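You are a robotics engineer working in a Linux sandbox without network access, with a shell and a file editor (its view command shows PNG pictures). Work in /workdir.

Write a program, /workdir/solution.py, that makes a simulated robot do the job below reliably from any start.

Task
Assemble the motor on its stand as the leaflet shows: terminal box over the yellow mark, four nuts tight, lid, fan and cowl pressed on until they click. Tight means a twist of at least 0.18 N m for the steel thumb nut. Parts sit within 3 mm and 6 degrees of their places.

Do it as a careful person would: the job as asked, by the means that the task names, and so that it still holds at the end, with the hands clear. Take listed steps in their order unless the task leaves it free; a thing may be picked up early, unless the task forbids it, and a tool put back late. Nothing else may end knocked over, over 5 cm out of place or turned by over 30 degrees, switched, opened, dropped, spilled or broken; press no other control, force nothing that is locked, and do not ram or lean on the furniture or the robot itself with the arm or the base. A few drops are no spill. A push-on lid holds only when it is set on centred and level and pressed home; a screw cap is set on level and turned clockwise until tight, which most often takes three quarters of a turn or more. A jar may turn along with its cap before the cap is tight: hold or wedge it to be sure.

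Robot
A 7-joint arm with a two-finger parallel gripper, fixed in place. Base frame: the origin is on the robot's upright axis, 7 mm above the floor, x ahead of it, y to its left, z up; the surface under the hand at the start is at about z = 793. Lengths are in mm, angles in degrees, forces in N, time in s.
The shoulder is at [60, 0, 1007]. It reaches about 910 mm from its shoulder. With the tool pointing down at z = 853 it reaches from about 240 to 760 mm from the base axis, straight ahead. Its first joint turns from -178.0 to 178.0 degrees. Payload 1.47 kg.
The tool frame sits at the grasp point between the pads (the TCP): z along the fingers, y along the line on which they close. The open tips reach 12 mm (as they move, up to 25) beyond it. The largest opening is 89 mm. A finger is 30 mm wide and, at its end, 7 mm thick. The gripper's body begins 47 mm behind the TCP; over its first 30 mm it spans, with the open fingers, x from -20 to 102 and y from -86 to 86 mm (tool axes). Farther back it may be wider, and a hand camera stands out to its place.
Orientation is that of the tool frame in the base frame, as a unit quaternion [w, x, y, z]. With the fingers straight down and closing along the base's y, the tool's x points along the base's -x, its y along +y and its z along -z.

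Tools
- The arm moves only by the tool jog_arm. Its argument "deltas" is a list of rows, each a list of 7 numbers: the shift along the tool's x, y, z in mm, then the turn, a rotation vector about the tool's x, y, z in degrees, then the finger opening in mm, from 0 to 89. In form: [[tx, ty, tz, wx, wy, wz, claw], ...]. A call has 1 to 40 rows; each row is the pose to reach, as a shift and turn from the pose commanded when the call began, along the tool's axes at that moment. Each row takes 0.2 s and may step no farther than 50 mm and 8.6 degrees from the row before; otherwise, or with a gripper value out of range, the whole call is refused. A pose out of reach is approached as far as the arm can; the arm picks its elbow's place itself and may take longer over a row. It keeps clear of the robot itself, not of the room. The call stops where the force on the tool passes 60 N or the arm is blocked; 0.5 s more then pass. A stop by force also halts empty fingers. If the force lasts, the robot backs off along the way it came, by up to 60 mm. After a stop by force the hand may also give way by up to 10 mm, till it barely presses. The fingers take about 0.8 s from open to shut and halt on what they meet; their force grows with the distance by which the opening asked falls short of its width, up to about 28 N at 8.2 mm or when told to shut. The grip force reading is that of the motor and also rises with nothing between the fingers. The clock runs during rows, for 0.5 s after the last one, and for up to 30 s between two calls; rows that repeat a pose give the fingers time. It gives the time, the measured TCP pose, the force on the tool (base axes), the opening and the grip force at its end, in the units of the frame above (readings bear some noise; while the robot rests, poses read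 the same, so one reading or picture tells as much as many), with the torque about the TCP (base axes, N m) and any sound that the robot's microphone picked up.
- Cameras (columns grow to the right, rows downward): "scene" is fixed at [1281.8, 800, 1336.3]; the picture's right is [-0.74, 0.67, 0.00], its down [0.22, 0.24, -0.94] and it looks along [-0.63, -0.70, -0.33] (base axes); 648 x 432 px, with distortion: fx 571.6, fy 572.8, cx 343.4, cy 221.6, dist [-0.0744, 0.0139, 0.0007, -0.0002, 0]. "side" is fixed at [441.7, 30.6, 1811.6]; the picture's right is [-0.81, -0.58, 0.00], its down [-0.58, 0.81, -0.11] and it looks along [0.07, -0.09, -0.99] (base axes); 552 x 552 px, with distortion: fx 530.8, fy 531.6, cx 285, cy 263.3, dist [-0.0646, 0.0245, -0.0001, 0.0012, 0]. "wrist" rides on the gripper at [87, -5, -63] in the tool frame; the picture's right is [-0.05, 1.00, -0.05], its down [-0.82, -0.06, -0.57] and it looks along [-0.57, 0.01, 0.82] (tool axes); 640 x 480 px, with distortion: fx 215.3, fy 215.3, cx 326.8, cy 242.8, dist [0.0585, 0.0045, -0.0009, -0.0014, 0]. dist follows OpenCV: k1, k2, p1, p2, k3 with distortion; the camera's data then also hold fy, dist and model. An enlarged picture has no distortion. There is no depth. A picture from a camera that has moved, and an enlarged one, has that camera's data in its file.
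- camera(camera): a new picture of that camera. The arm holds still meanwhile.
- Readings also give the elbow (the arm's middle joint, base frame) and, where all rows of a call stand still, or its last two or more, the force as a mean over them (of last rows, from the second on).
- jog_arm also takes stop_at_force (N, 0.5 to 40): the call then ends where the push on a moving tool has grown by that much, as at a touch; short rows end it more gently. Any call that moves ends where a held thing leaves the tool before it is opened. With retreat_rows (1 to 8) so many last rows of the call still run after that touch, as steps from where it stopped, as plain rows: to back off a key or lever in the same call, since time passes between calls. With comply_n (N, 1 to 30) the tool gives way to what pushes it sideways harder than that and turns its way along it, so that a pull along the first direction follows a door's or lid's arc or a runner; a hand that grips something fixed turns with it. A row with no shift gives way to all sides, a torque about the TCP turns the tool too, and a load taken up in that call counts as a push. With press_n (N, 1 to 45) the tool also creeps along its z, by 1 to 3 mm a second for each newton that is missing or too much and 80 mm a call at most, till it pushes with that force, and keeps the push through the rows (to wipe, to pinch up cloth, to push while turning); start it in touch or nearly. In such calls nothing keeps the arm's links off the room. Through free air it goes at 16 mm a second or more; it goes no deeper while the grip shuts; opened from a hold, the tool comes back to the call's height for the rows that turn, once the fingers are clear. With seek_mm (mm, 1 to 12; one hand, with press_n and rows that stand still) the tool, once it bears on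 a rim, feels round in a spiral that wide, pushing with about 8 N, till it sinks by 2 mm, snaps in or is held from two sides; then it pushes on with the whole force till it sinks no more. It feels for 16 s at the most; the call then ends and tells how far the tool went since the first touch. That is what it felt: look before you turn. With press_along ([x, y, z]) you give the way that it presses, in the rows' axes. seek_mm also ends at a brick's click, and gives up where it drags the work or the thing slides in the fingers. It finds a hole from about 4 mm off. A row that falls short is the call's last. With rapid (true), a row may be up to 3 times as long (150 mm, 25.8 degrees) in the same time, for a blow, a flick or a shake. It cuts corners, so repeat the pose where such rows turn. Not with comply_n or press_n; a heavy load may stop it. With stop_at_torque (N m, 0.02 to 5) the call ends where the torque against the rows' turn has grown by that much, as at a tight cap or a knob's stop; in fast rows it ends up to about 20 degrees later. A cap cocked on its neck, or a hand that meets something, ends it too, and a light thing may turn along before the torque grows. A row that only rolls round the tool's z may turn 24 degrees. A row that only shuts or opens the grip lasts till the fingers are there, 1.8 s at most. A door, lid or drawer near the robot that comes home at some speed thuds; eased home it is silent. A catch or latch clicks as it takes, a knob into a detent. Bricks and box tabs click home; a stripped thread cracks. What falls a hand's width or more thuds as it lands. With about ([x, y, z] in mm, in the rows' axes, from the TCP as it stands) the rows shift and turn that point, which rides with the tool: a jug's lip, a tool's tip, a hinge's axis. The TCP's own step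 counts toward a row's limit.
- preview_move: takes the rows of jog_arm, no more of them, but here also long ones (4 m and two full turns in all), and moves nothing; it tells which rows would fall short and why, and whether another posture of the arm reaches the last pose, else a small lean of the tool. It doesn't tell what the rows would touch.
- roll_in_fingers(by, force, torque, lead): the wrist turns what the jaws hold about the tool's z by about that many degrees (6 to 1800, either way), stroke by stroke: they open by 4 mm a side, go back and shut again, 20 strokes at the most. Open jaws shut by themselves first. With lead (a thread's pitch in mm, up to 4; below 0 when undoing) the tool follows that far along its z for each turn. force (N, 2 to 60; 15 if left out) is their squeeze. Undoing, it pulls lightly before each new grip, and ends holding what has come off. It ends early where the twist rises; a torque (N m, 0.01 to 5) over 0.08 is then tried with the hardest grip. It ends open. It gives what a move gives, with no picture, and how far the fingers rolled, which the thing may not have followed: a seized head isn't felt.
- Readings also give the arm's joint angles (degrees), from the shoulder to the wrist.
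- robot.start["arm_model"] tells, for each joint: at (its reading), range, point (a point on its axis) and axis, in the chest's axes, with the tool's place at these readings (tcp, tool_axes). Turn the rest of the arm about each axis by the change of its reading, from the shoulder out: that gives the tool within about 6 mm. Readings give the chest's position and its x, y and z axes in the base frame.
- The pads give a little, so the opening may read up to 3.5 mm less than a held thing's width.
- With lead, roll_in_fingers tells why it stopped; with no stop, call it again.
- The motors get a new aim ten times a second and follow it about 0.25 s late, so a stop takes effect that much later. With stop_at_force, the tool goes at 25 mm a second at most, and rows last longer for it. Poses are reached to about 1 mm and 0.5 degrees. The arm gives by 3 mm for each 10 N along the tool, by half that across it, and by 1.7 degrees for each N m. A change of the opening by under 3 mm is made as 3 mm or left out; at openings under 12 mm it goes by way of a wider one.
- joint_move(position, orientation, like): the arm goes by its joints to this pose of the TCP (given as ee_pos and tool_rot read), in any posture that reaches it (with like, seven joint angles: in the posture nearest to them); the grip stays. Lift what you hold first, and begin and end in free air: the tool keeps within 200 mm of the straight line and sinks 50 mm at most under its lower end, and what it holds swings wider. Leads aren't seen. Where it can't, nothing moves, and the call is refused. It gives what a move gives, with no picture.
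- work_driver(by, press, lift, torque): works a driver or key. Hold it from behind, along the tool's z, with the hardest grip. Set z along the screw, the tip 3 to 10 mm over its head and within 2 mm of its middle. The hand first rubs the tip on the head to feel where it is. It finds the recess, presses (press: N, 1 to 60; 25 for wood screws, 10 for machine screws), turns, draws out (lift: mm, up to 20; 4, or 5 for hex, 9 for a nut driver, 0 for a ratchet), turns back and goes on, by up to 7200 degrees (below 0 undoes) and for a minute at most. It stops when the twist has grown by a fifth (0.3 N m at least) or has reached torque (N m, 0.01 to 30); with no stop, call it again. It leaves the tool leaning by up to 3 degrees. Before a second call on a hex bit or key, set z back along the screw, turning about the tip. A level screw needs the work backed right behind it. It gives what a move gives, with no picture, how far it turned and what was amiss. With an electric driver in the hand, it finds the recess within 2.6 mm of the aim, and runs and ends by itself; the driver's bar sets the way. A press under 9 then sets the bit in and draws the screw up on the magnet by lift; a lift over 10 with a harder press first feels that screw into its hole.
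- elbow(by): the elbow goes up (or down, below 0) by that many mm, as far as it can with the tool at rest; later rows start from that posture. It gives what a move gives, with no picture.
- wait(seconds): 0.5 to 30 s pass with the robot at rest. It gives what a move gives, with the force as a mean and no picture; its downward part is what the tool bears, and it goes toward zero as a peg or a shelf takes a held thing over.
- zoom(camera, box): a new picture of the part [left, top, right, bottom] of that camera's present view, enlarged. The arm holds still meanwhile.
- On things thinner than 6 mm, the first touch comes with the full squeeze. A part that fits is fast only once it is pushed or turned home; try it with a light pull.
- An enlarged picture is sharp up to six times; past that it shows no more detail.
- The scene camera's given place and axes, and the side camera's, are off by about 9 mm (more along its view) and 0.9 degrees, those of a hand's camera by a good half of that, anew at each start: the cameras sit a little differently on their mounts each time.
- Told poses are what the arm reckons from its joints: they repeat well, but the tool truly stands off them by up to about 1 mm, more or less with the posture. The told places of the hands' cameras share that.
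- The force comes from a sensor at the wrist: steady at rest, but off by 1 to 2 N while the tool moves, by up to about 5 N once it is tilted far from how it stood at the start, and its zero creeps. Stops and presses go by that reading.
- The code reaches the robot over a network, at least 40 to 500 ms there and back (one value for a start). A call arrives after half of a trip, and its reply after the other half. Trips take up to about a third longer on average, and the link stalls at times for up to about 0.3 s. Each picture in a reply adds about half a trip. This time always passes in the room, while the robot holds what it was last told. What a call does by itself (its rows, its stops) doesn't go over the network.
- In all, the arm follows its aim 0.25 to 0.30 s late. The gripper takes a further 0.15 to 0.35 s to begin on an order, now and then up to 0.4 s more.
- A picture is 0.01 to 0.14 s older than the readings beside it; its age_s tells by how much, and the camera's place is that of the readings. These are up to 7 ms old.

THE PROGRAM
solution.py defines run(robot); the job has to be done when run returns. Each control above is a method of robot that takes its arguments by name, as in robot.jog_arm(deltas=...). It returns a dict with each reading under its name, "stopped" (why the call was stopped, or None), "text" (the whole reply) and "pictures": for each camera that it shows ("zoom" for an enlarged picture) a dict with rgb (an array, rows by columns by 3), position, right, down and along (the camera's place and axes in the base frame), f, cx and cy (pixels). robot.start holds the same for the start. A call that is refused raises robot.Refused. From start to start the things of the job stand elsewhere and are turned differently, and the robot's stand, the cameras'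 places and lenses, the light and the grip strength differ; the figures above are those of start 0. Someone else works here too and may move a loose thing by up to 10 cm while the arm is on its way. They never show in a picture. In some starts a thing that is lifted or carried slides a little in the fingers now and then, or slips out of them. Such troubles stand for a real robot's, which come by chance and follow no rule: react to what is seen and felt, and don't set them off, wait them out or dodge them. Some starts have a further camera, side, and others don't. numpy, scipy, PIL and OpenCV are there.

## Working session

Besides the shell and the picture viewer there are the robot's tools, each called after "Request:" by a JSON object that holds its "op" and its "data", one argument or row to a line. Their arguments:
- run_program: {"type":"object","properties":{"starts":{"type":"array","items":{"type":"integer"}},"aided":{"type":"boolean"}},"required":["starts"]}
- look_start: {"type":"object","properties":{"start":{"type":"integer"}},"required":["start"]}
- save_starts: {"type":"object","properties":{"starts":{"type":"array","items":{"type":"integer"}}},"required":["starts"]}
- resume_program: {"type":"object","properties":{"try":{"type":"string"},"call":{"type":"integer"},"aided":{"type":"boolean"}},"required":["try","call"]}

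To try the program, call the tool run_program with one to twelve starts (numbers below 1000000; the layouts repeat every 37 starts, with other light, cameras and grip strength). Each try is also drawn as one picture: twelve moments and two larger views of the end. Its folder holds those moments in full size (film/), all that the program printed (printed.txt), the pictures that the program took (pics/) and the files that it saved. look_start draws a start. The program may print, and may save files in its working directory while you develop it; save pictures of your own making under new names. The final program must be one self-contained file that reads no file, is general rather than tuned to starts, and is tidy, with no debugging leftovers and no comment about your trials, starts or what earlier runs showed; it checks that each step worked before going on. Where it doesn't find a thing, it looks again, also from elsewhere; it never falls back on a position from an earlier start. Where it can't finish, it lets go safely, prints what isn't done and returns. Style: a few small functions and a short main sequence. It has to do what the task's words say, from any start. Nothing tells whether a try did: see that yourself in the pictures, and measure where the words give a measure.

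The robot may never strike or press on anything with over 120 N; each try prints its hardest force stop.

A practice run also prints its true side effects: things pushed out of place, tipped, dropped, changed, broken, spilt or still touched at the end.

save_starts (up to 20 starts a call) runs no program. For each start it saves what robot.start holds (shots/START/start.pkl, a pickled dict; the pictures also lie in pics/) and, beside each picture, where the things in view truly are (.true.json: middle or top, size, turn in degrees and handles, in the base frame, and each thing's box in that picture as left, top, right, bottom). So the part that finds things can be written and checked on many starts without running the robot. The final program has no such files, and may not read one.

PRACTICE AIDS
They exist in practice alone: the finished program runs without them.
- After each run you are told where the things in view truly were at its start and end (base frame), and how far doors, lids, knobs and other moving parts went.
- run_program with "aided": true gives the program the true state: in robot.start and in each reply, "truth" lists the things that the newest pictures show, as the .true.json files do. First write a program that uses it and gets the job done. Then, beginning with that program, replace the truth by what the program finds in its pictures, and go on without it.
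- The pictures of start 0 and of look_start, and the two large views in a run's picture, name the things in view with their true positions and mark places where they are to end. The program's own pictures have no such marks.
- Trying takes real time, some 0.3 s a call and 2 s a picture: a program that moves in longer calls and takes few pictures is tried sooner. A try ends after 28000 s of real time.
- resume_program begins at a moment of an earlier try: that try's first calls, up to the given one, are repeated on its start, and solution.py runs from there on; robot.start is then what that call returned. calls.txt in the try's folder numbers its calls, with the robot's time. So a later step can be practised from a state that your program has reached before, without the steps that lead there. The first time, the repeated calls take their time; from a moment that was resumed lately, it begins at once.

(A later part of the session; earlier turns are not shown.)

```bash
cd /workdir && ls && wc -l src/*.py dev/*.py && cat tools/build.sh && cat dev/dbg.py && cat src/10_geometry.py src/20_shapes.py
```

```text
dev
pics
runs
shots
solution.py
src
src_v0
start0
tmp
tools
    82 src/10_geometry.py
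   205 src/20_shapes.py
   194 src/30_vision.py
    31 src/35_search.py
    78 src/38_bench.py
   163 src/40_arm.py
    27 src/45_eye.py
   102 src/50_plan.py
    18 src/55_seats.py
   229 src/60_handler.py
   209 src/70_job.py
    65 dev/base0.py
    53 dev/dbg.py
    45 dev/exp1.py
   737 dev/survey_sol.py
  2238 total
#!/bin/bash
# usage: build.sh [LAST] [RESUME] [MAXT]
cd /workdir; { for f in src/*.py dev/dbg.py; do cat $f; echo; echo; done; echo "LAST=${1:-99}; RESUME='$2'; MAXT=${3:-8}"; } > solution.py; python3 -m py_compile solution.py
import os, pickle, time, sys
np.set_printoptions(precision=2, suppress=True, linewidth=200)
class _Dbg:
    n=0; k=0; clock=0; troubles=0; calls=0; on=True; t0=time.time(); truth=None; quiet=0; out='.'
    def log(s,*a):
        with open(s.out+'/log.txt','a') as f: print('[%d]'%s.calls,*a,file=f)
    def fit(s,t,views,screens):
        if not s.on or s.quiet or sys._getframe(2).f_code.co_name in('<genexpr>','update'): return
        s.n+=1; os.makedirs(s.out+'/fit',exist_ok=True); pose=t.pose
        s.log('fit%03d'%s.n,t.shape.name,pose[:3,3],'yaw %.1f tilt %.1f score %.2f'%(heading(pose[:3,0]),angle_between(pose[:3,2],UP),t.score),sys._getframe(2).f_code.co_name)
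        for k,v in enumerate(views[-2:]):
            im=v.picture['rgb'][...,::-1].copy(); 
            for _,e in sights_of(t,t.shape.edges,[v],screens):
              for u in trace(v,inverse(v.pose)@pose,e)[0]: cv2.circle(im,(int(u.real*16),int(u.imag*16)),22,(0,255,0),-1,cv2.LINE_AA,4)
            cv2.imwrite(s.out+'/fit/%03d_%d_c%d.jpg'%(s.n,k,s.calls),im)
    def plan(s,what,part,choice):
        if not choice: return s.log('PLAN',what,part.shape.name,'none')
        g,p=choice; f=lambda T:'r%d att %s bend %d'%(norm((T[:3,3]-SHOULDER)[:2]),attitude_of(T).round(),posture_of(T)[2])
        s.log('PLAN',what,part.shape.name,'w',g.width,'tilt',g.tilt,'cost %.1f'%s.cost,f(part.pose@g.pose),'->',f(p@g.pose))
    def step(s,n,a): s.log('STEP',s.k,n,[x.shape.name for x in a],'sim %d real %d'%(s.clock,time.time()-s.t0))
    def trouble(s,t,f):
        import traceback
        m='TROUBLE step %d call %d: %s <%s>'%(s.k,s.calls,str(t)[:200],' '.join(x.name for x in traceback.extract_tb(t.__traceback__)[1:])); s.log(m,f.arm.text[-200:] if f.arm.stopped else ''); print(m[:150]); s.troubles+=1
        if s.troubles>=MAXT: s.end(f); raise SystemExit
    def select(s,f,steps):
        if RESUME:
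            d=pickle.load(open(RESUME,'rb')); SH={x.name:x for x in [*KIT,STAND]}; T=lambda L:[Thing(SH[n],*r) for n,*r in L]
            f.bench=Bench(T(d['motor'])[0]); f.bench.motor,f.bench.loose,f.bench.used,f.eye.correction,f.arm.claw,s.k=T(d['motor']),T(d['loose']),d['used'],d['c'],d['claw'],d['k']; f.surveys=1
        return steps[s.k:LAST]
    def save(s,f):
        s.k+=1; T=lambda L:[(t.shape.name,t.pose,t.play,t.score) for t in L]
        pickle.dump(dict(motor=T(f.bench.motor),loose=T(f.bench.loose),used=f.bench.used,c=f.eye.correction,claw=f.arm.claw,k=s.k),open('st%02d_c%d.pkl'%(s.k,s.calls),'wb'))
    def end(s,f): print('steps',s.k,'sim %d real %d'%(s.clock,time.time()-s.t0)); s.log('END')
DBG=_Dbg()
_STD=('stopped','text','clock','ee_pos','tool_rot','contact_force','ft_torque','opening','grasp_force','joint angles','elbow',"joints allow a turn about the tool's z of",'chest position','chest axes','truth','pictures','arm_model','mean force')
class Spy:
    def __init__(s,r): s._r=r; s.start=r.start; s.Refused=r.Refused; s._f=open('trace.txt','w'); DBG.truth=r.start.get('truth')
    def __getattr__(s,n):
        f=getattr(s._r,n)
        def g(**kw):
            r=f(**kw); DBG.calls+=1
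            if r.get('truth'): DBG.truth=r['truth']
            k={a:b for a,b in kw.items() if a!='deltas'}
            if 'deltas' in kw: k['n']=len(kw['deltas']); k['d']=np.round(kw['deltas'][-1],1).tolist()
            ex={a:str(b)[:150] for a,b in r.items() if a not in _STD}
            if 'ee_pos' in r:
                DBG.clock=r['clock']
                print(DBG.calls,n,k,'->',r['clock'],r['ee_pos'],'F',r.get('mean force',r['contact_force']),r['ft_torque'],'o',r['opening'],r['grasp_force'],[round(j) for j in r['joint angles']],ex,file=s._f,flush=True)
                ex={a:b for a,b in ex.items() if 'changed by as much' not in b}
                if ex: DBG.log('   !',n,ex)
            else: print(DBG.calls,n,k,r['text'][:150] if n!='zoom' else '',file=s._f,flush=True)
            return r
        return g
"""Assembles the motor on its stand, in the order of the leaflet.

Things are found by matching their edges in the wrist camera's pictures. Poses are 4 x 4 matrices in
the base frame; lengths are in mm, angles in degrees, forces in N.
"""
from dataclasses import dataclass, replace
from functools import lru_cache
from itertools import product

import cv2
import numpy as np
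from scipy.spatial.transform import Rotation


class Trouble(Exception):
    """A step did not go as it should."""


# ---------------------------------------------------------------- poses

UP = np.array([0.0, 0.0, 1.0])


def motion(six):
    """The pose for a shift followed by a rotation vector, or a stack of them."""
    six = np.array(six, float)
    pose = np.zeros(six.shape[:-1] + (4, 4))
    pose[..., :3, :3] = Rotation.from_rotvec(six[..., 3:], degrees=True).as_matrix()
    pose[..., :3, 3], pose[..., 3, 3] = six[..., :3], 1
    return pose


def six_of(pose):
    return np.r_[pose[:3, 3], Rotation.from_matrix(pose[:3, :3]).as_rotvec(degrees=True)]


def shift(x=0.0, y=0.0, z=0.0):
    return motion([x, y, z, 0, 0, 0])


def turn(x=0.0, y=0.0, z=0.0):
    return motion([0, 0, 0, x, y, z])


def inverse(pose):
    return np.linalg.inv(pose)


def carry(pose, points):
    return np.asarray(points, float) @ pose[:3, :3].T + pose[:3, 3]


def about(point, change):
    """The change, made about a point instead of the origin."""
    return shift(*point) @ change @ shift(*-np.asarray(point, float))


def norm(vectors):
    return np.sqrt(np.sum(np.square(vectors), axis=-1))


def unit(vectors):
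    return vectors / (norm(vectors)[..., None] + 1e-9)


def wrap(angle, period=360.0):
    return (angle + period / 2) % period - period / 2


def heading(vector):
    return np.degrees(np.arctan2(vector[1], vector[0]))


def angle_between(a, b):
    return np.degrees(np.arctan2(norm(np.cross(a, b)), np.dot(a, b)))


def grid(centre, radius, step):
    """Points of a level disc."""
    ticks = np.arange(-(radius // step), radius // step + 1) * step
    points = np.stack(np.meshgrid(ticks, ticks, [0.0]), -1).reshape(-1, 3)
    return centre + points[norm(points) <= radius]
# ---------------------------------------------------------------- shapes

# An edge is a row: point, tangent, the side it is seen from, rod radius, colour channel, polarity.
# Its tone tells what the inner (left) side has more of; polarity 0 takes either way.
ANY, LIGHT, DARK = (0, 0), (0, 1), (0, -1)
RED, NOT_RED, BLUE, NOT_BLUE, YELLOW = (1, 1), (1, -1), (2, 1), (2, -1), (2, -1)
CHANNELS = np.array([[1 / 3, 1 / 3, 1 / 3], [0.5, -0.5, 0], [-0.25, -0.25, 0.5]], np.float32)
STUDS = [(36.8 * a, 36.8 * b) for a, b in ((1, 1), (-1, -1), (-1, 1), (1, -1))]


def ring(radius, z, tone, at=(0, 0), side=0, count=32):
    """A level circle; side 1 is seen on its near half only, side -1 on its far half."""
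    angles = (np.arange(count) + 0.3) * 2 * np.pi / count
    return [[at[0] + radius * c, at[1] + radius * s, z, -s, c, 0, side * c, side * s, 0, 0, *tone]
            for c, s in zip(np.cos(angles), np.sin(angles))]


def stroke(start, end, tone, side=0, count=6, rod=0.0):
    start, end = np.array(start, float), np.array(end, float)
    along = unit(end - start)
    return [[*(start + (end - start) * (k + 0.5) / count), *along, *(side * np.cross(along, UP)), rod, *tone]
            for k in range(count)]


def outline(corners, z, tone, side=0, count=6):
    """A level polygon, anticlockwise."""
    return [edge for a, b in zip(corners, [*corners[1:], corners[0]])
            for edge in stroke([*a, z], [*b, z], tone, side, count)]


def oblong(half_x, half_y, z, tone, at=(0, 0), side=0, count=6):
    corners = [(at[0] + a * half_x, at[1] + b * half_y) for a, b in ((-1, -1), (1, -1), (1, 1), (-1, 1))]
    return outline(corners, z, tone, side, count)


def flanks(radius, low, high, tone, at=(0, 0), count=6):
    """The two outlines of an upright cylinder."""
    ends = [*at, low], [*at, high]
    return stroke(*ends, tone, 0, count, radius) + stroke(*ends[::-1], tone, 0, count, radius)


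def turned(edges, rotation):
    edges = np.array(edges, float)
    edges[:, :9] = carry(rotation, edges[:, :9].reshape(-1, 3)).reshape(-1, 9)
    return edges.tolist()


# A solid is an upright prism: middle x and y, half sizes, corner radius, lower and upper z.
def block(half_x, half_y, low, high, at=(0, 0)):
    return [*at, half_x, half_y, 0, low, high]


def drum(radius, low, high, at=(0, 0)):
    return [*at, 0, 0, radius, low, high]


def distance_to(solids, points):
    """The signed distance of each point from the nearest of the solids."""
    nearest = np.full(points.shape[:-1], np.inf)
    for x, y, half_x, half_y, radius, low, high in solids:
        dx, dy = np.abs(points[..., 0] - x) - half_x, np.abs(points[..., 1] - y) - half_y
        across = np.hypot(np.maximum(dx, 0), np.maximum(dy, 0)) + np.minimum(np.maximum(dx, dy), 0) - radius
        along = np.maximum(low - points[..., 2], points[..., 2] - high)
        outside = np.hypot(np.maximum(across, 0), np.maximum(along, 0))
        nearest = np.minimum(nearest, outside + np.minimum(np.maximum(across, along), 0))
    return nearest


def skin_of(solids, step=4.0):
    """Points on the tops and sides of the solids."""
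    def ticks(low, high):
        return np.linspace(low, high, int(np.ceil((high - low) / step)) + 1)

    points = []
    for x, y, half_x, half_y, radius, low, high in solids:
        if radius:
            rim = [(radius * np.cos(a), radius * np.sin(a)) for a in ticks(0, 3 * np.pi * radius) / radius / 1.5]
            top = grid(np.zeros(3), radius, step)[:, :2]
        else:
            top = list(product(ticks(-half_x, half_x), ticks(-half_y, half_y)))
            rim = [(a, b) for a, b in top if abs(a) == half_x or abs(b) == half_y]
        points += [(x + a, y + b, high) for a, b in top]
        points += [(x + a, y + b, z) for a, b in rim for z in ticks(low, high)]
    return np.array(points, float)


class Shape:
    """A kind of thing, upright on its origin. It looks the same after a turn by period (0: any turn).

    It is found by its bold edges; the fine ones only serve to place it more exactly.
    """

    def __init__(self, name, period, solids, bold=(), fine=(), grain=4.0):
        self.name, self.period, self.solids = name, period, solids
        self.bold = np.random.default_rng(0).permutation(np.array(bold, np.float32))
        self.fine, self.edges = np.array(fine, np.float32), np.array([*bold, *fine], np.float32)
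        self.skin = skin_of(solids, grain)
        self.middle = UP * self.skin[:, 2].max() / 2
        self.radius = norm(self.skin - self.middle).max()


STAND = Shape(
    "stand", 360,
    [block(66, 70, 0, 14), block(46, 46, 14, 47), drum(29.5, 47, 51)] + [drum(3, 47, 144, at) for at in STUDS],
    oblong(35.1, 8.1, 14, YELLOW, (0, -58.95), count=10) + oblong(46.1, 46.1, 46.55, BLUE, side=-1, count=12)
    + ring(29.5, 50.8, NOT_BLUE) + ring(25.8, 53, BLUE) + ring(19.1, 56, NOT_BLUE) + ring(6.8, 51.1, DARK, count=16)
    + sum((flanks(2.97, 60, 124, ANY, at, 5) + ring(2.03, 144.1, ANY, at, count=8) for at in STUDS), []))
HOLDER = Shape(
    "rotor holder", 90, [block(25, 25, 0, 5), drum(13, 5, 43.3)],
    ring(13, 43.3, ANY) + ring(5.5, 43.1, DARK, count=24) + flanks(13, 8, 40, ANY)
    + oblong(25, 25, 4.5, ANY, side=-1) + oblong(25, 25, 0.5, ANY, side=1))
LEAFLET = Shape(
    "leaflet", 360, [block(210, 155, -9, 0, (0, 155))],
    oblong(32, 34, 0, DARK, (121, 51), count=8) + ring(8, 0, DARK, (-131.5, 90), count=10)
    + ring(8.5, 0, DARK, (-161.5, 68), count=8) + stroke([-73, 31, 0], [-33, 17, 0], DARK)
    + stroke([-33, 17, 0], [-8.5, 41, 0], DARK) + stroke([-32, 92, 0], [-48, 92, 0], DARK, count=3)
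    + stroke([-189, 202, 0], [-153, 191.5, 0], DARK) + stroke([-153, 191.5, 0], [-133.5, 213, 0], DARK),
    grain=9.0)
BEARING = Shape(
    "ball bearing", 0, [drum(15, 0, 9)],
    ring(12.22, 9, RED, count=40) + ring(8.02, 9, NOT_RED) + ring(6.06, 9, ANY, count=12))
STATOR = Shape(
    "stator", 360,
    [drum(35.4, 0, 76.4), drum(33, 76, 80), block(20, 16, 40, 46, (0, -53)), block(17, 13, 46, 53.5, (0, -53))],
    ring(29.9, 79.8, ANY, count=40) + ring(33, 79.8, ANY, side=-1) + flanks(35.3, 5, 75, ANY)
    + oblong(19.7, 15.7, 45.7, DARK, (0, -53), -1, 10) + oblong(20, 16, 40.8, DARK, (0, -53), 1, 10),
    turned(oblong(17, 3, 69.2, LIGHT, (0, 42.6)), turn(x=90))
    + sum((turned(stroke([33.6, -1, 76.5], [35.2, -1, 76.5], LIGHT, count=1)
                  + stroke([35.2, 1, 76.5], [33.6, 1, 76.5], LIGHT, count=1), turn(z=angle))
           for angle in range(0, 360, 15)), []))
STATOR.skin = STATOR.skin[norm(STATOR.skin[:, :2]) > 29.9]
BOARD = Shape(
    "terminal board", 180, [block(14, 10, 0, 17)] + [drum(1.5, 17, 21.6, (x, 0)) for x in (-8.5, 0, 8.5)],
    oblong(14.05, 10.05, 17, ANY, count=8) + oblong(14, 10, 0, ANY, side=1, count=4)
    + sum((ring(3.05, 18.6, YELLOW, (x, 0), count=14) for x in (-8.5, 0, 8.5)), []))
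LID = Shape(
    "terminal box lid", 360, [block(20.2, 16.2, 0, 24.5)],
    outline([(-8.05, -7.05), (8.05, -7.05), (0, 7.1)], 26.2, YELLOW, count=10)
    + oblong(20, 16, 25.4, DARK, side=-1, count=10) + oblong(20.25, 16.25, 0, DARK, side=1, count=8))
ROTOR = Shape(
    "rotor", 0, [drum(4.8, 0, 138.5), drum(7, 38, 95), drum(16.5, 44, 88), drum(18.5, 49, 83)],
    flanks(18.55, 49, 83, DARK, count=10) + flanks(4.8, 3, 37, ANY, count=8) + flanks(4.8, 97, 135, ANY, count=8)
    + ring(18.5, 49, DARK, side=1) + ring(18.5, 83, LIGHT, side=1) + ring(16.3, 88, ANY, count=24)
    + ring(4, 138.4, ANY, count=10),
    ring(4, 0.1, ANY, count=20) + ring(4, 138.4, ANY, count=20))
SHIELD = Shape(
    "end shield", 90,
    [drum(33, 0, 17.2), drum(31, 17, 18.8)] + [drum(9, 6.5, 12.7, (k * x, k * y)) for x, y in STUDS for k in (0.75, 1)],
    ring(5.95, 18.75, NOT_BLUE, side=1, count=16) + ring(33, 17.15, BLUE, side=-1, count=40)
    + sum((ring(3.73, 12.7, ANY, at, count=10) + ring(8.95, 12.7, BLUE, at, -1, 14)
           + ring(8.95, 6.55, BLUE, at, 1, 14) for at in STUDS), []))
NUT = Shape(
    "thumb nut", 0, [drum(7, 0, 5), drum(11.7, 5, 15.3)],
    ring(3.3, 16, DARK) + ring(11.2, 15.8, ANY) + ring(11.7, 5.3, ANY, side=1, count=20))
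FAN = Shape(
    "cooling fan", 45, [drum(29, 0, 2), drum(9, 2, 23.4), block(28.5, 0.8, 2, 10.3), block(0.8, 28.5, 2, 10.3)],
    ring(9.03, 23, ANY, side=-1) + ring(8.3, 24, ANY, side=1) + ring(29.05, 1.9, ANY) + flanks(9.05, 12, 22, ANY, count=3)
    + sum((turned(stroke([11, y, 10.35], [28, y, 10.35], ANY, count=3), turn(z=angle))
           for angle in range(0, 360, 45) for y in (-0.82, 0.82)), []))
COWL = Shape(
    "fan cowl", 0, [drum(35.4, 0, 38)],
    ring(35.47, 37.9, BLUE, side=-1, count=48) + ring(35.4, 0, BLUE, side=1) + flanks(35.45, 3, 36, BLUE)
    + ring(28.97, 39.4, NOT_BLUE, side=1) + ring(23.6, 39.4, BLUE, side=-1) + ring(20.45, 39.4, NOT_BLUE, side=1)
    + ring(15.07, 39.4, BLUE, side=-1, count=20))


# How far a thing may be from where it is thought to be: along and about x, y and z.
ON_TABLE, ANYHOW, FIRM = (4, 4, 0.2, 0, 0, 6), (5, 5, 5, 6, 6, 6), (1, 1, 0, 0, 0, 0.3)


@dataclass(eq=False)
class Thing:
    shape: Shape
    pose: np.ndarray
    play: tuple = ON_TABLE
    score: float = 0.0

    @property
    def middle(self):
        return carry(self.pose, self.shape.middle)

    @property
    def skin(self):
        return carry(self.pose, self.shape.skin)

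    def distance_to(self, points):
        return distance_to(self.shape.solids, carry(inverse(self.pose), points))


def tip_reach(opening):
    """How far the finger tips stand beyond the TCP: they swing on 55 mm links."""
    return np.sqrt(55 ** 2 - (opening / 2 - 9) ** 2) - 30


@lru_cache
def hand(opening):
    """The fingers, their links, the body, the camera and the wrist, in the tool frame."""
    tip, inner = tip_reach(opening), opening / 2
    finger = [(15.5, 7, 14, 0), (15.5, 14, 41, 14), (15.5, 18, 52, 40), (13, 25, 58, 50), (13, 32, 72, 57),
              (7, 53 - 0.11 * opening, 110, 66)]
    fingers = [block(half_x, thick / 2, tip - back, tip - front, (0, side * (inner + thick / 2)))
               for half_x, thick, back, front in finger for side in (-1, 1)]
    body = [block(23, 51, -80, -47), block(38, 51, -150, -80), block(27, 16, -128, -68, (-28, 0)),
            block(42, 20, -130, -50, (70, 0)), drum(48, -295, -150)]
    return Shape("hand", 360, fingers + body, grain=25.0)
```

```bash
cd /workdir && cat src/30_vision.py src/35_search.py src/38_bench.py
```

```text
# ---------------------------------------------------------------- pictures

def camera_pose(picture):
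    axes = np.column_stack([picture["right"], picture["down"], picture["along"]])
    return motion([*picture["position"], *Rotation.from_matrix(axes).as_rotvec(degrees=True)])


class View:
    """An undistorted picture, with its camera and the hand that carries it."""

    def __init__(self, picture, correction, carrier):
        self.told = camera_pose(picture)
        self.pose = self.told @ correction
        self.focal, self.centre = picture["f"], complex(picture["cx"], picture["cy"])
        self.tones = np.log(picture["rgb"].astype(np.float32) + 20) @ CHANNELS.T
        self.carrier = carrier
        self.picture = picture  #DBG

    def project(self, points):
        """Pixels as complex numbers: column + i row."""
        seen = carry(inverse(self.pose), points)
        return (seen[..., 0] + 1j * seen[..., 1]) / np.maximum(seen[..., 2], 1) * self.focal + self.centre

    def shows(self, pixels, margin=2):
        rows, columns = self.tones.shape[:2]
        return ((pixels.real >= margin) & (pixels.real < columns - 1 - margin)
                & (pixels.imag >= margin) & (pixels.imag < rows - 1 - margin))

    def scale_at(self, point):
        """Pixels to the mm."""
        return self.focal / max(carry(inverse(self.pose), point)[2], 30)

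    def slopes(self, blur):
        """The gradient of each channel as a complex number, levelling off at 1 on a clear edge."""
        smooth = cv2.GaussianBlur(self.tones, (0, 0), blur)
        slope = (cv2.Sobel(smooth, -1, 1, 0) + 1j * cv2.Sobel(smooth, -1, 0, 1)) * np.float32(blur / 8)
        return slope / (np.abs(slope) + np.float32(0.02))

    def redness_at(self, point):
        return sample(self.tones, self.project([[point]]))[0, 0, 1] - np.median(self.tones[::8, ::8, 1])

    def hides(self, points, screens):
        return hidden_from(self.pose[:3, 3], points, [self.carrier, *screens])


def hidden_from(lens, points, screens):
    """Which points lie behind one of the screening things."""
    steps = np.r_[0.8, 1.6, np.arange(2.5, 40, 1.5), np.arange(40, 500, 3.0)]
    lengths = np.maximum(norm(lens - points) - 50, 1)
    steps = np.minimum(steps[steps < lengths.max()], lengths[:, None])
    rays = points[:, None] + unit(lens - points)[:, None] * steps[..., None]
    hidden = np.zeros(rays.shape[:2], bool)
    for thing in screens:
        near = norm(rays - thing.middle) < thing.shape.radius
        if near.any():
            hidden[near] |= thing.distance_to(rays[near]) < -0.35
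    return hidden.any(axis=1)


def sample(image, pixels):
    return cv2.remap(image, pixels.real.astype(np.float32), pixels.imag.astype(np.float32), cv2.INTER_LINEAR,
                     borderMode=cv2.BORDER_REPLICATE)


def trace(view, poses, edges):
    """Pixels, inward normals and visibility of the edges, for poses in the camera's frame."""
    axes = np.swapaxes(poses[..., :3, :3], -1, -2)
    points = edges[:, 0:3] @ axes + poses[..., None, :3, 3]
    tangents, sides, rods = edges[:, 3:6] @ axes, edges[:, 6:9] @ axes, edges[:, 9:10]
    if rods.any():
        toward = np.sum(points * tangents, -1, keepdims=True) * tangents - points
        lean = np.minimum(rods / (norm(toward)[..., None] + 1e-6), 1)
        toward = unit(toward)
        points = points + rods * (lean * toward + np.sqrt(1 - lean ** 2) * np.cross(tangents, toward))
    flat = (points[..., 0] + 1j * points[..., 1]) / np.maximum(points[..., 2], 1)
    along = tangents[..., 0] + 1j * tangents[..., 1] - flat * tangents[..., 2]
    pixels = flat * view.focal + view.centre
    return pixels, -1j * along / (np.abs(along) + 1e-9), np.sum(sides * points, -1) <= 0, points


def sights_of(thing, edges, views, screens):
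    """Pairs of a view and those of the thing's edges that it shows."""
    sights = []
    for view in views:
        pixels, _, facing, points = trace(view, inverse(view.pose) @ thing.pose, edges)
        shown = facing & view.shows(pixels)
        if shown.any():
            shown[shown] = ~view.hides(carry(view.pose, points[shown]), [thing, *screens])
        sights += [(view, edges[shown])] * int(shown.sum() >= 8)
    return sights


def nearest_edges(view, pixels, normals, edges, span):
    """The best edge of the picture within span pixels along each normal, and how clear it is (0 to 1)."""
    offsets = np.linspace(-1, 1, 25)
    gap = max(0.8, span / 10)
    smooth = cv2.GaussianBlur(view.tones, (0, 0), gap)
    line = pixels[:, None] + normals[:, None] * offsets * span
    rows = np.arange(len(edges))
    rise = sum(sample(smooth, line + normals[:, None] * (gap + aside)) - sample(smooth, line - normals[:, None] * (gap - aside))
               for aside in (-2j, 0, 2j))[rows, :, edges[:, 10].astype(int)] / 3
    rise = np.where(edges[:, 11:12] == 0, np.abs(rise), np.maximum(rise * edges[:, 11:12], 0))
    before, here, after = rise[:, :-2], rise[:, 1:-1], rise[:, 2:]
    clear = np.where((here >= before) & (here > after), here ** 2 / (here ** 2 + 0.02 ** 2), 0)
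    best = (clear * here ** 0.3 * (1 - 0.6 * offsets[1:-1] ** 2)).argmax(axis=1)
    before, here, after = before[rows, best], here[rows, best], after[rows, best]
    between = np.clip((after - before) / (2 * (2 * here - before - after) + 1e-9), -0.5, 0.5)
    return line[rows, best + 1] + normals * between * span / 12, clear[rows, best]


def adjust(sights, relative, values, spread, spans):
    """Changes the values until relative(values, view), a pose in the camera, puts the edges on those of the views.

    spread tells how far each value is likely to be from 0, and spans how far to look for edges in each round.
    """
    values, spread, free = np.array(values, float), np.array(spread, float), np.flatnonzero(spread)
    for span in spans if sights else ():
        misses, slopes, weights = [], [], []
        for view, edges in sights:
            pixels, normals, _, points = trace(view, relative(values, view), edges)
            scale = view.focal / max(np.median(points[:, 2]), 30)
            found, clear = nearest_edges(view, pixels, normals, edges, max(span * scale, 2))
            nudged = [trace(view, relative(values + 0.01 * np.eye(len(values))[k], view), edges)[0] for k in free]
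            slopes.append(((np.array(nudged) - pixels) / normals).real.T / 0.01 / scale)
            misses.append(((found - pixels) / normals).real / scale)
            weights.append(clear)
        miss, slope, clear = np.concatenate(misses), np.concatenate(slopes), np.concatenate(weights)
        step, slack = np.zeros(len(free)), max(span / 4, 0.4 / scale)
        for widen in (3, 2, 1, 1, 1):
            weight = clear / (1 + ((miss - slope @ step) / (slack * widen)) ** 2) ** 2 / (2 * slack) ** 2
            step = np.linalg.solve(slope.T @ (slope * weight[:, None]) + np.diag(spread[free] ** -2),
                                   slope.T @ (weight * miss) - values[free] / spread[free] ** 2)
        values[free] += step
    return values


def likeness(view, slopes, poses, edges):
    """For each pose in the camera's frame, how well the edges agree with the picture's slopes (up to 1)."""
    scores = []
    for batch in np.array_split(poses.astype(np.float32), len(poses) * len(edges) // 20000 + 1):
        pixels, normals, facing, _ = trace(view, batch, edges)
        shown = view.shows(pixels) & facing
        pixels = (pixels + np.complex64(0.5 + 0.5j)) * shown
        slope = slopes[pixels.imag.astype(int), pixels.real.astype(int), edges[:, 10].astype(int)] * normals.conj()
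        across = np.where(edges[:, 11] == 0, np.abs(slope.real), slope.real * edges[:, 11])
        scores.append(np.sum((across - 0.7 * np.abs(slope.imag)) * shown, axis=1) / np.maximum(facing.sum(axis=1), 1))
    return np.concatenate(scores)


def agreement(sights, poses, middle, blur):
    """For each pose, the sum of the likeness of all edges in sight, in pictures blurred by so many mm."""
    return sum((len(edges) * likeness(view, view.slopes(max(1.2, blur * view.scale_at(middle))),
                                      inverse(view.pose) @ poses, edges) for view, edges in sights), np.zeros(len(poses)))


def evidence(thing, edges, views, screens):
    """How clearly the views show these edges of the thing; a mere glimpse counts for less."""
    sights = sights_of(thing, edges, views, screens)
    count = max(sum(len(shown) for _, shown in sights), 0.3 * len(edges))
    return float(agreement(sights, thing.pose[None], thing.middle, 0.4)[0] / count)


def fit(thing, views, screens=(), axes=np.eye(3)):
    """The thing where the views show it, within its play along and about the axes."""
    pivot = shift(*thing.middle)
    pivot[:3, :3] = axes
    rest, play, dice = inverse(pivot) @ thing.pose, np.array(thing.play, float), np.random.default_rng(0)
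    sights, best = sights_of(thing, thing.shape.bold, views, screens), np.zeros((1, 6))
    for share in (1.0, 0.35, 0.15, 0.07):
        tries = best[dice.integers(len(best), size=700)] + share * dice.normal(size=(700, 6)) * (play > 0.5)
        scores = agreement(sights, pivot @ motion(tries * play) @ rest, thing.middle, 0.4 + 0.25 * share * play[:3].max())
        best = tries[np.argsort(0.5 * norm(tries) ** 2 - scores)[:12]]
    sights = sights_of(replace(thing, pose=pivot @ motion(best[0] * play) @ rest), thing.shape.edges, views, screens)
    six = adjust(sights, lambda values, view: inverse(view.pose) @ pivot @ motion(values) @ rest,
                 best[0] * play, play, (2, 1.5, 1.5, 1, 0.7, 0.7))
    found = replace(thing, pose=pivot @ motion(six) @ rest)
    found.score = evidence(found, thing.shape.bold, views, screens)
    DBG.fit(found, views, screens)  #DBG
    return found


def calibrate(stand, views):
    """The stand and the correction to the camera's told pose that fit all views together."""
    correction = np.eye(4)
    for spans in ((14, 14, 10, 10, 7), (7, 5, 4, 3, 2), (2, 1.5, 1, 0.7, 0.7)):
        values = adjust(sights_of(stand, STAND.edges, views, []),
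                        lambda guess, view: inverse(view.pose @ motion(guess[6:])) @ stand.pose @ motion(guess[:6]),
                        np.zeros(12), [20, 20, 20, 0, 0, 10, 5, 5, 5, 0.7, 0.7, 0.7], spans)
        stand, correction = Thing(STAND, stand.pose @ motion(values[:6]), FIRM), correction @ motion(values[6:])
        for view in views:
            view.pose = view.told @ correction
    stand.score = evidence(stand, STAND.bold, views, [])
    DBG.fit(stand, views, [])  #DBG
    return stand, correction
def candidates(shape, rest, view, level, count, screens=()):
    """The likeliest places in a view for a shape that rests in this way on a surface at that level."""
    step, camera = np.clip(shape.radius / 9, 3.0, 9.0), inverse(view.pose)
    swing = min(20.0, 80 * step / shape.radius)
    centre = view.pose[:3, 3] + view.pose[:3, 2] * (level - view.pose[2, 3]) / view.pose[2, 2]
    blur = max(1.0, 0.55 * step * view.scale_at(centre))
    places = grid(centre, 400, step)
    places = places[view.shows(view.project(places + carry(rest, shape.middle)))]
    slopes, poses = view.slopes(blur), []
    for yaw in np.arange(0, (shape.period or 1) if abs(rest[2, 2]) > 0.99 else 360, swing):
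        tries = np.tile(camera @ turn(z=yaw) @ rest, (len(places), 1, 1))
        tries[:, :3, 3] += places @ camera[:3, :3].T
        poses.extend(tries[np.argsort(-likeness(view, slopes, tries, shape.bold[:28]))[:len(tries) // 50 + 10]])
    poses = np.reshape(poses, (-1, 4, 4))
    poses = view.pose @ poses[np.argsort(-likeness(view, slopes, poses, shape.bold))]
    nudges = motion([[x * step, y * step, 0, 0, 0, yaw * swing] for x, y, yaw in product(np.linspace(-0.8, 0.8, 5), repeat=3)])
    slopes, found = view.slopes(max(0.8, blur / 2.5)), []
    while len(poses) and len(found) < 3 * count:
        middles = poses[:, :3, :3] @ shape.middle + poses[:, :3, 3]
        alike = norm(middles - middles[0]) < 2.5 * step
        if not view.hides(middles[:1], screens)[0] and (shape is not NUT or view.redness_at(middles[0] + 7) < 0.15):
            tries = shift(*middles[0]) @ nudges @ shift(*-middles[0]) @ poses[0]
            scores = likeness(view, slopes, camera @ tries, shape.bold)
            found.append(Thing(shape, tries[scores.argmax()], score=scores.max()))
            alike &= norm(poses[:, :3, 1] - poses[0, :3, 1]) < 0.4
        poses = poses[~alike]
    return best_first(found)[:count]


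def best_first(things):
    return sorted(things, key=lambda thing: -thing.score)
# ---------------------------------------------------------------- what is on the bench

KIT = {LEAFLET: 1, STATOR: 1, SHIELD: 1, COWL: 1, BEARING: 2, LID: 1, BOARD: 1, FAN: 1, HOLDER: 1, ROTOR: 1, NUT: 4}
LYING = shift(z=18.5) @ turn(y=90) @ shift(z=-66)
LEANING = [shift(z=5 + 66 * np.cos(np.radians(lean))) @ turn(y=lean) @ shift(z=-66) for lean in range(0, 80, 14)]
RESTS = {LEAFLET: [([turn(x=60)], ON_TABLE)], ROTOR: [([LYING], ON_TABLE), (LEANING, ANYHOW)]}
SEEN, SURE = 0.22, 0.33


def right_way_round(rotor, views, screens):
    """The rotor or its reverse, whichever has the ends of its shaft where the views show them."""
    reverse = replace(rotor, pose=rotor.pose @ about([0, 0, 66], turn(y=180)))
    DBG.log('ends', [round(evidence(way, ROTOR.fine, views, screens), 2) for way in (rotor, reverse)])  #DBG
    return max(rotor, reverse, key=lambda way: evidence(way, ROTOR.fine, views, screens))


class Bench:
    """The stand with the parts put on it (motor), and the other things round it (loose)."""

    def __init__(self, stand):
        self.level, self.motor, self.loose = stand.pose[2, 3], [stand], []
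        self.used = [stand.middle[:2]]

    def others(self, *left_out):
        return [thing for thing in self.motor + self.loose if thing not in left_out]

    def skin(self, *left_out):
        return np.concatenate([thing.skin for thing in self.others(*left_out)])

    def all_of(self, shape):
        return [thing for thing in self.others() if thing.shape is shape]

    def missing(self, shape):
        return KIT[shape] - len(self.all_of(shape))

    def has_room(self, thing):
        return all(other.distance_to(thing.skin).min() > -4 and norm(other.middle - thing.middle) > 12
                   for other in self.others())

    def find(self, shape, rests, play, views):
        """Adds what the views show of a kind of thing."""
        hunches = [replace(hunch, play=play) for view, rest in product(views, rests)
                   for hunch in candidates(shape, rest, view, self.level, KIT[shape] + 2, self.others())]
        for _ in range(self.missing(shape)):
            hunches = best_first(hunch for hunch in hunches if hunch.score > SEEN and self.has_room(hunch))
            found = best_first(fit(hunch, views, self.others()) for hunch in hunches[:3 + len(rests)])
            DBG.found = found  #DBG
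            self.loose += [thing for thing in found if thing.score > SURE and self.has_room(thing)][:1]

    def update(self, views):
        """Forgets the things that the views show to be gone, and looks for all that are missing."""
        for thing in list(self.loose):
            shown = sum(len(edges) for _, edges in sights_of(thing, thing.shape.bold, views, self.others(thing)))
            if thing.shape not in (LEAFLET, HOLDER) and shown > 0.35 * len(thing.shape.bold):
                found = fit(thing, views, self.others(thing))
                self.loose = [other for other in self.loose if other is not thing] + [found] * (found.score > SEEN)
        for shape in KIT:
            for rests, play in RESTS.get(shape, [([np.eye(4)], ON_TABLE)]):
                if self.missing(shape):
                    self.find(shape, rests, play, views)
        DBG.log('bench', ' '.join('%s %.2f' % (t.shape.name.split()[-1], t.score) for t in self.loose), 'missing', [s.name for s in KIT if self.missing(s)])  #DBG
        self.used += [thing.middle[:2] for thing in self.loose if thing.score > 0.45]

    def free_places(self, part):
        """Poses for the part on bare table, between places where things have been seen and within easy reach."""
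        hull = cv2.convexHull(np.float32(self.used))
        spots = np.array([spot for spot in grid(self.motor[0].pose[:3, 3], 420, 12)
                          if 300 < norm((spot - SHOULDER)[:2]) < 660 and cv2.pointPolygonTest(hull, spot[:2], True) > 10])
        room = np.min([other.distance_to(spots + 10 * UP) - other.middle[2] / 2 + self.level / 2
                       for other in self.others(part)], axis=0)
        merit = np.minimum(room - part.shape.radius, 30) - 0.02 * norm(spots - part.middle)
        rest, places = LYING if part.shape is ROTOR else np.eye(4), []
        for _ in range(4):
            spot = spots[merit.argmax()]
            places += [shift(*spot) @ turn(z=yaw + bearing_of(spot)) @ rest for yaw in range(0, 360, 30)]
            merit[norm(spots - spot) < 50] = -np.inf
        return [place for place in places
                if all(other.distance_to(carry(place, part.shape.skin)).min() > 6 for other in self.others(part))]
```

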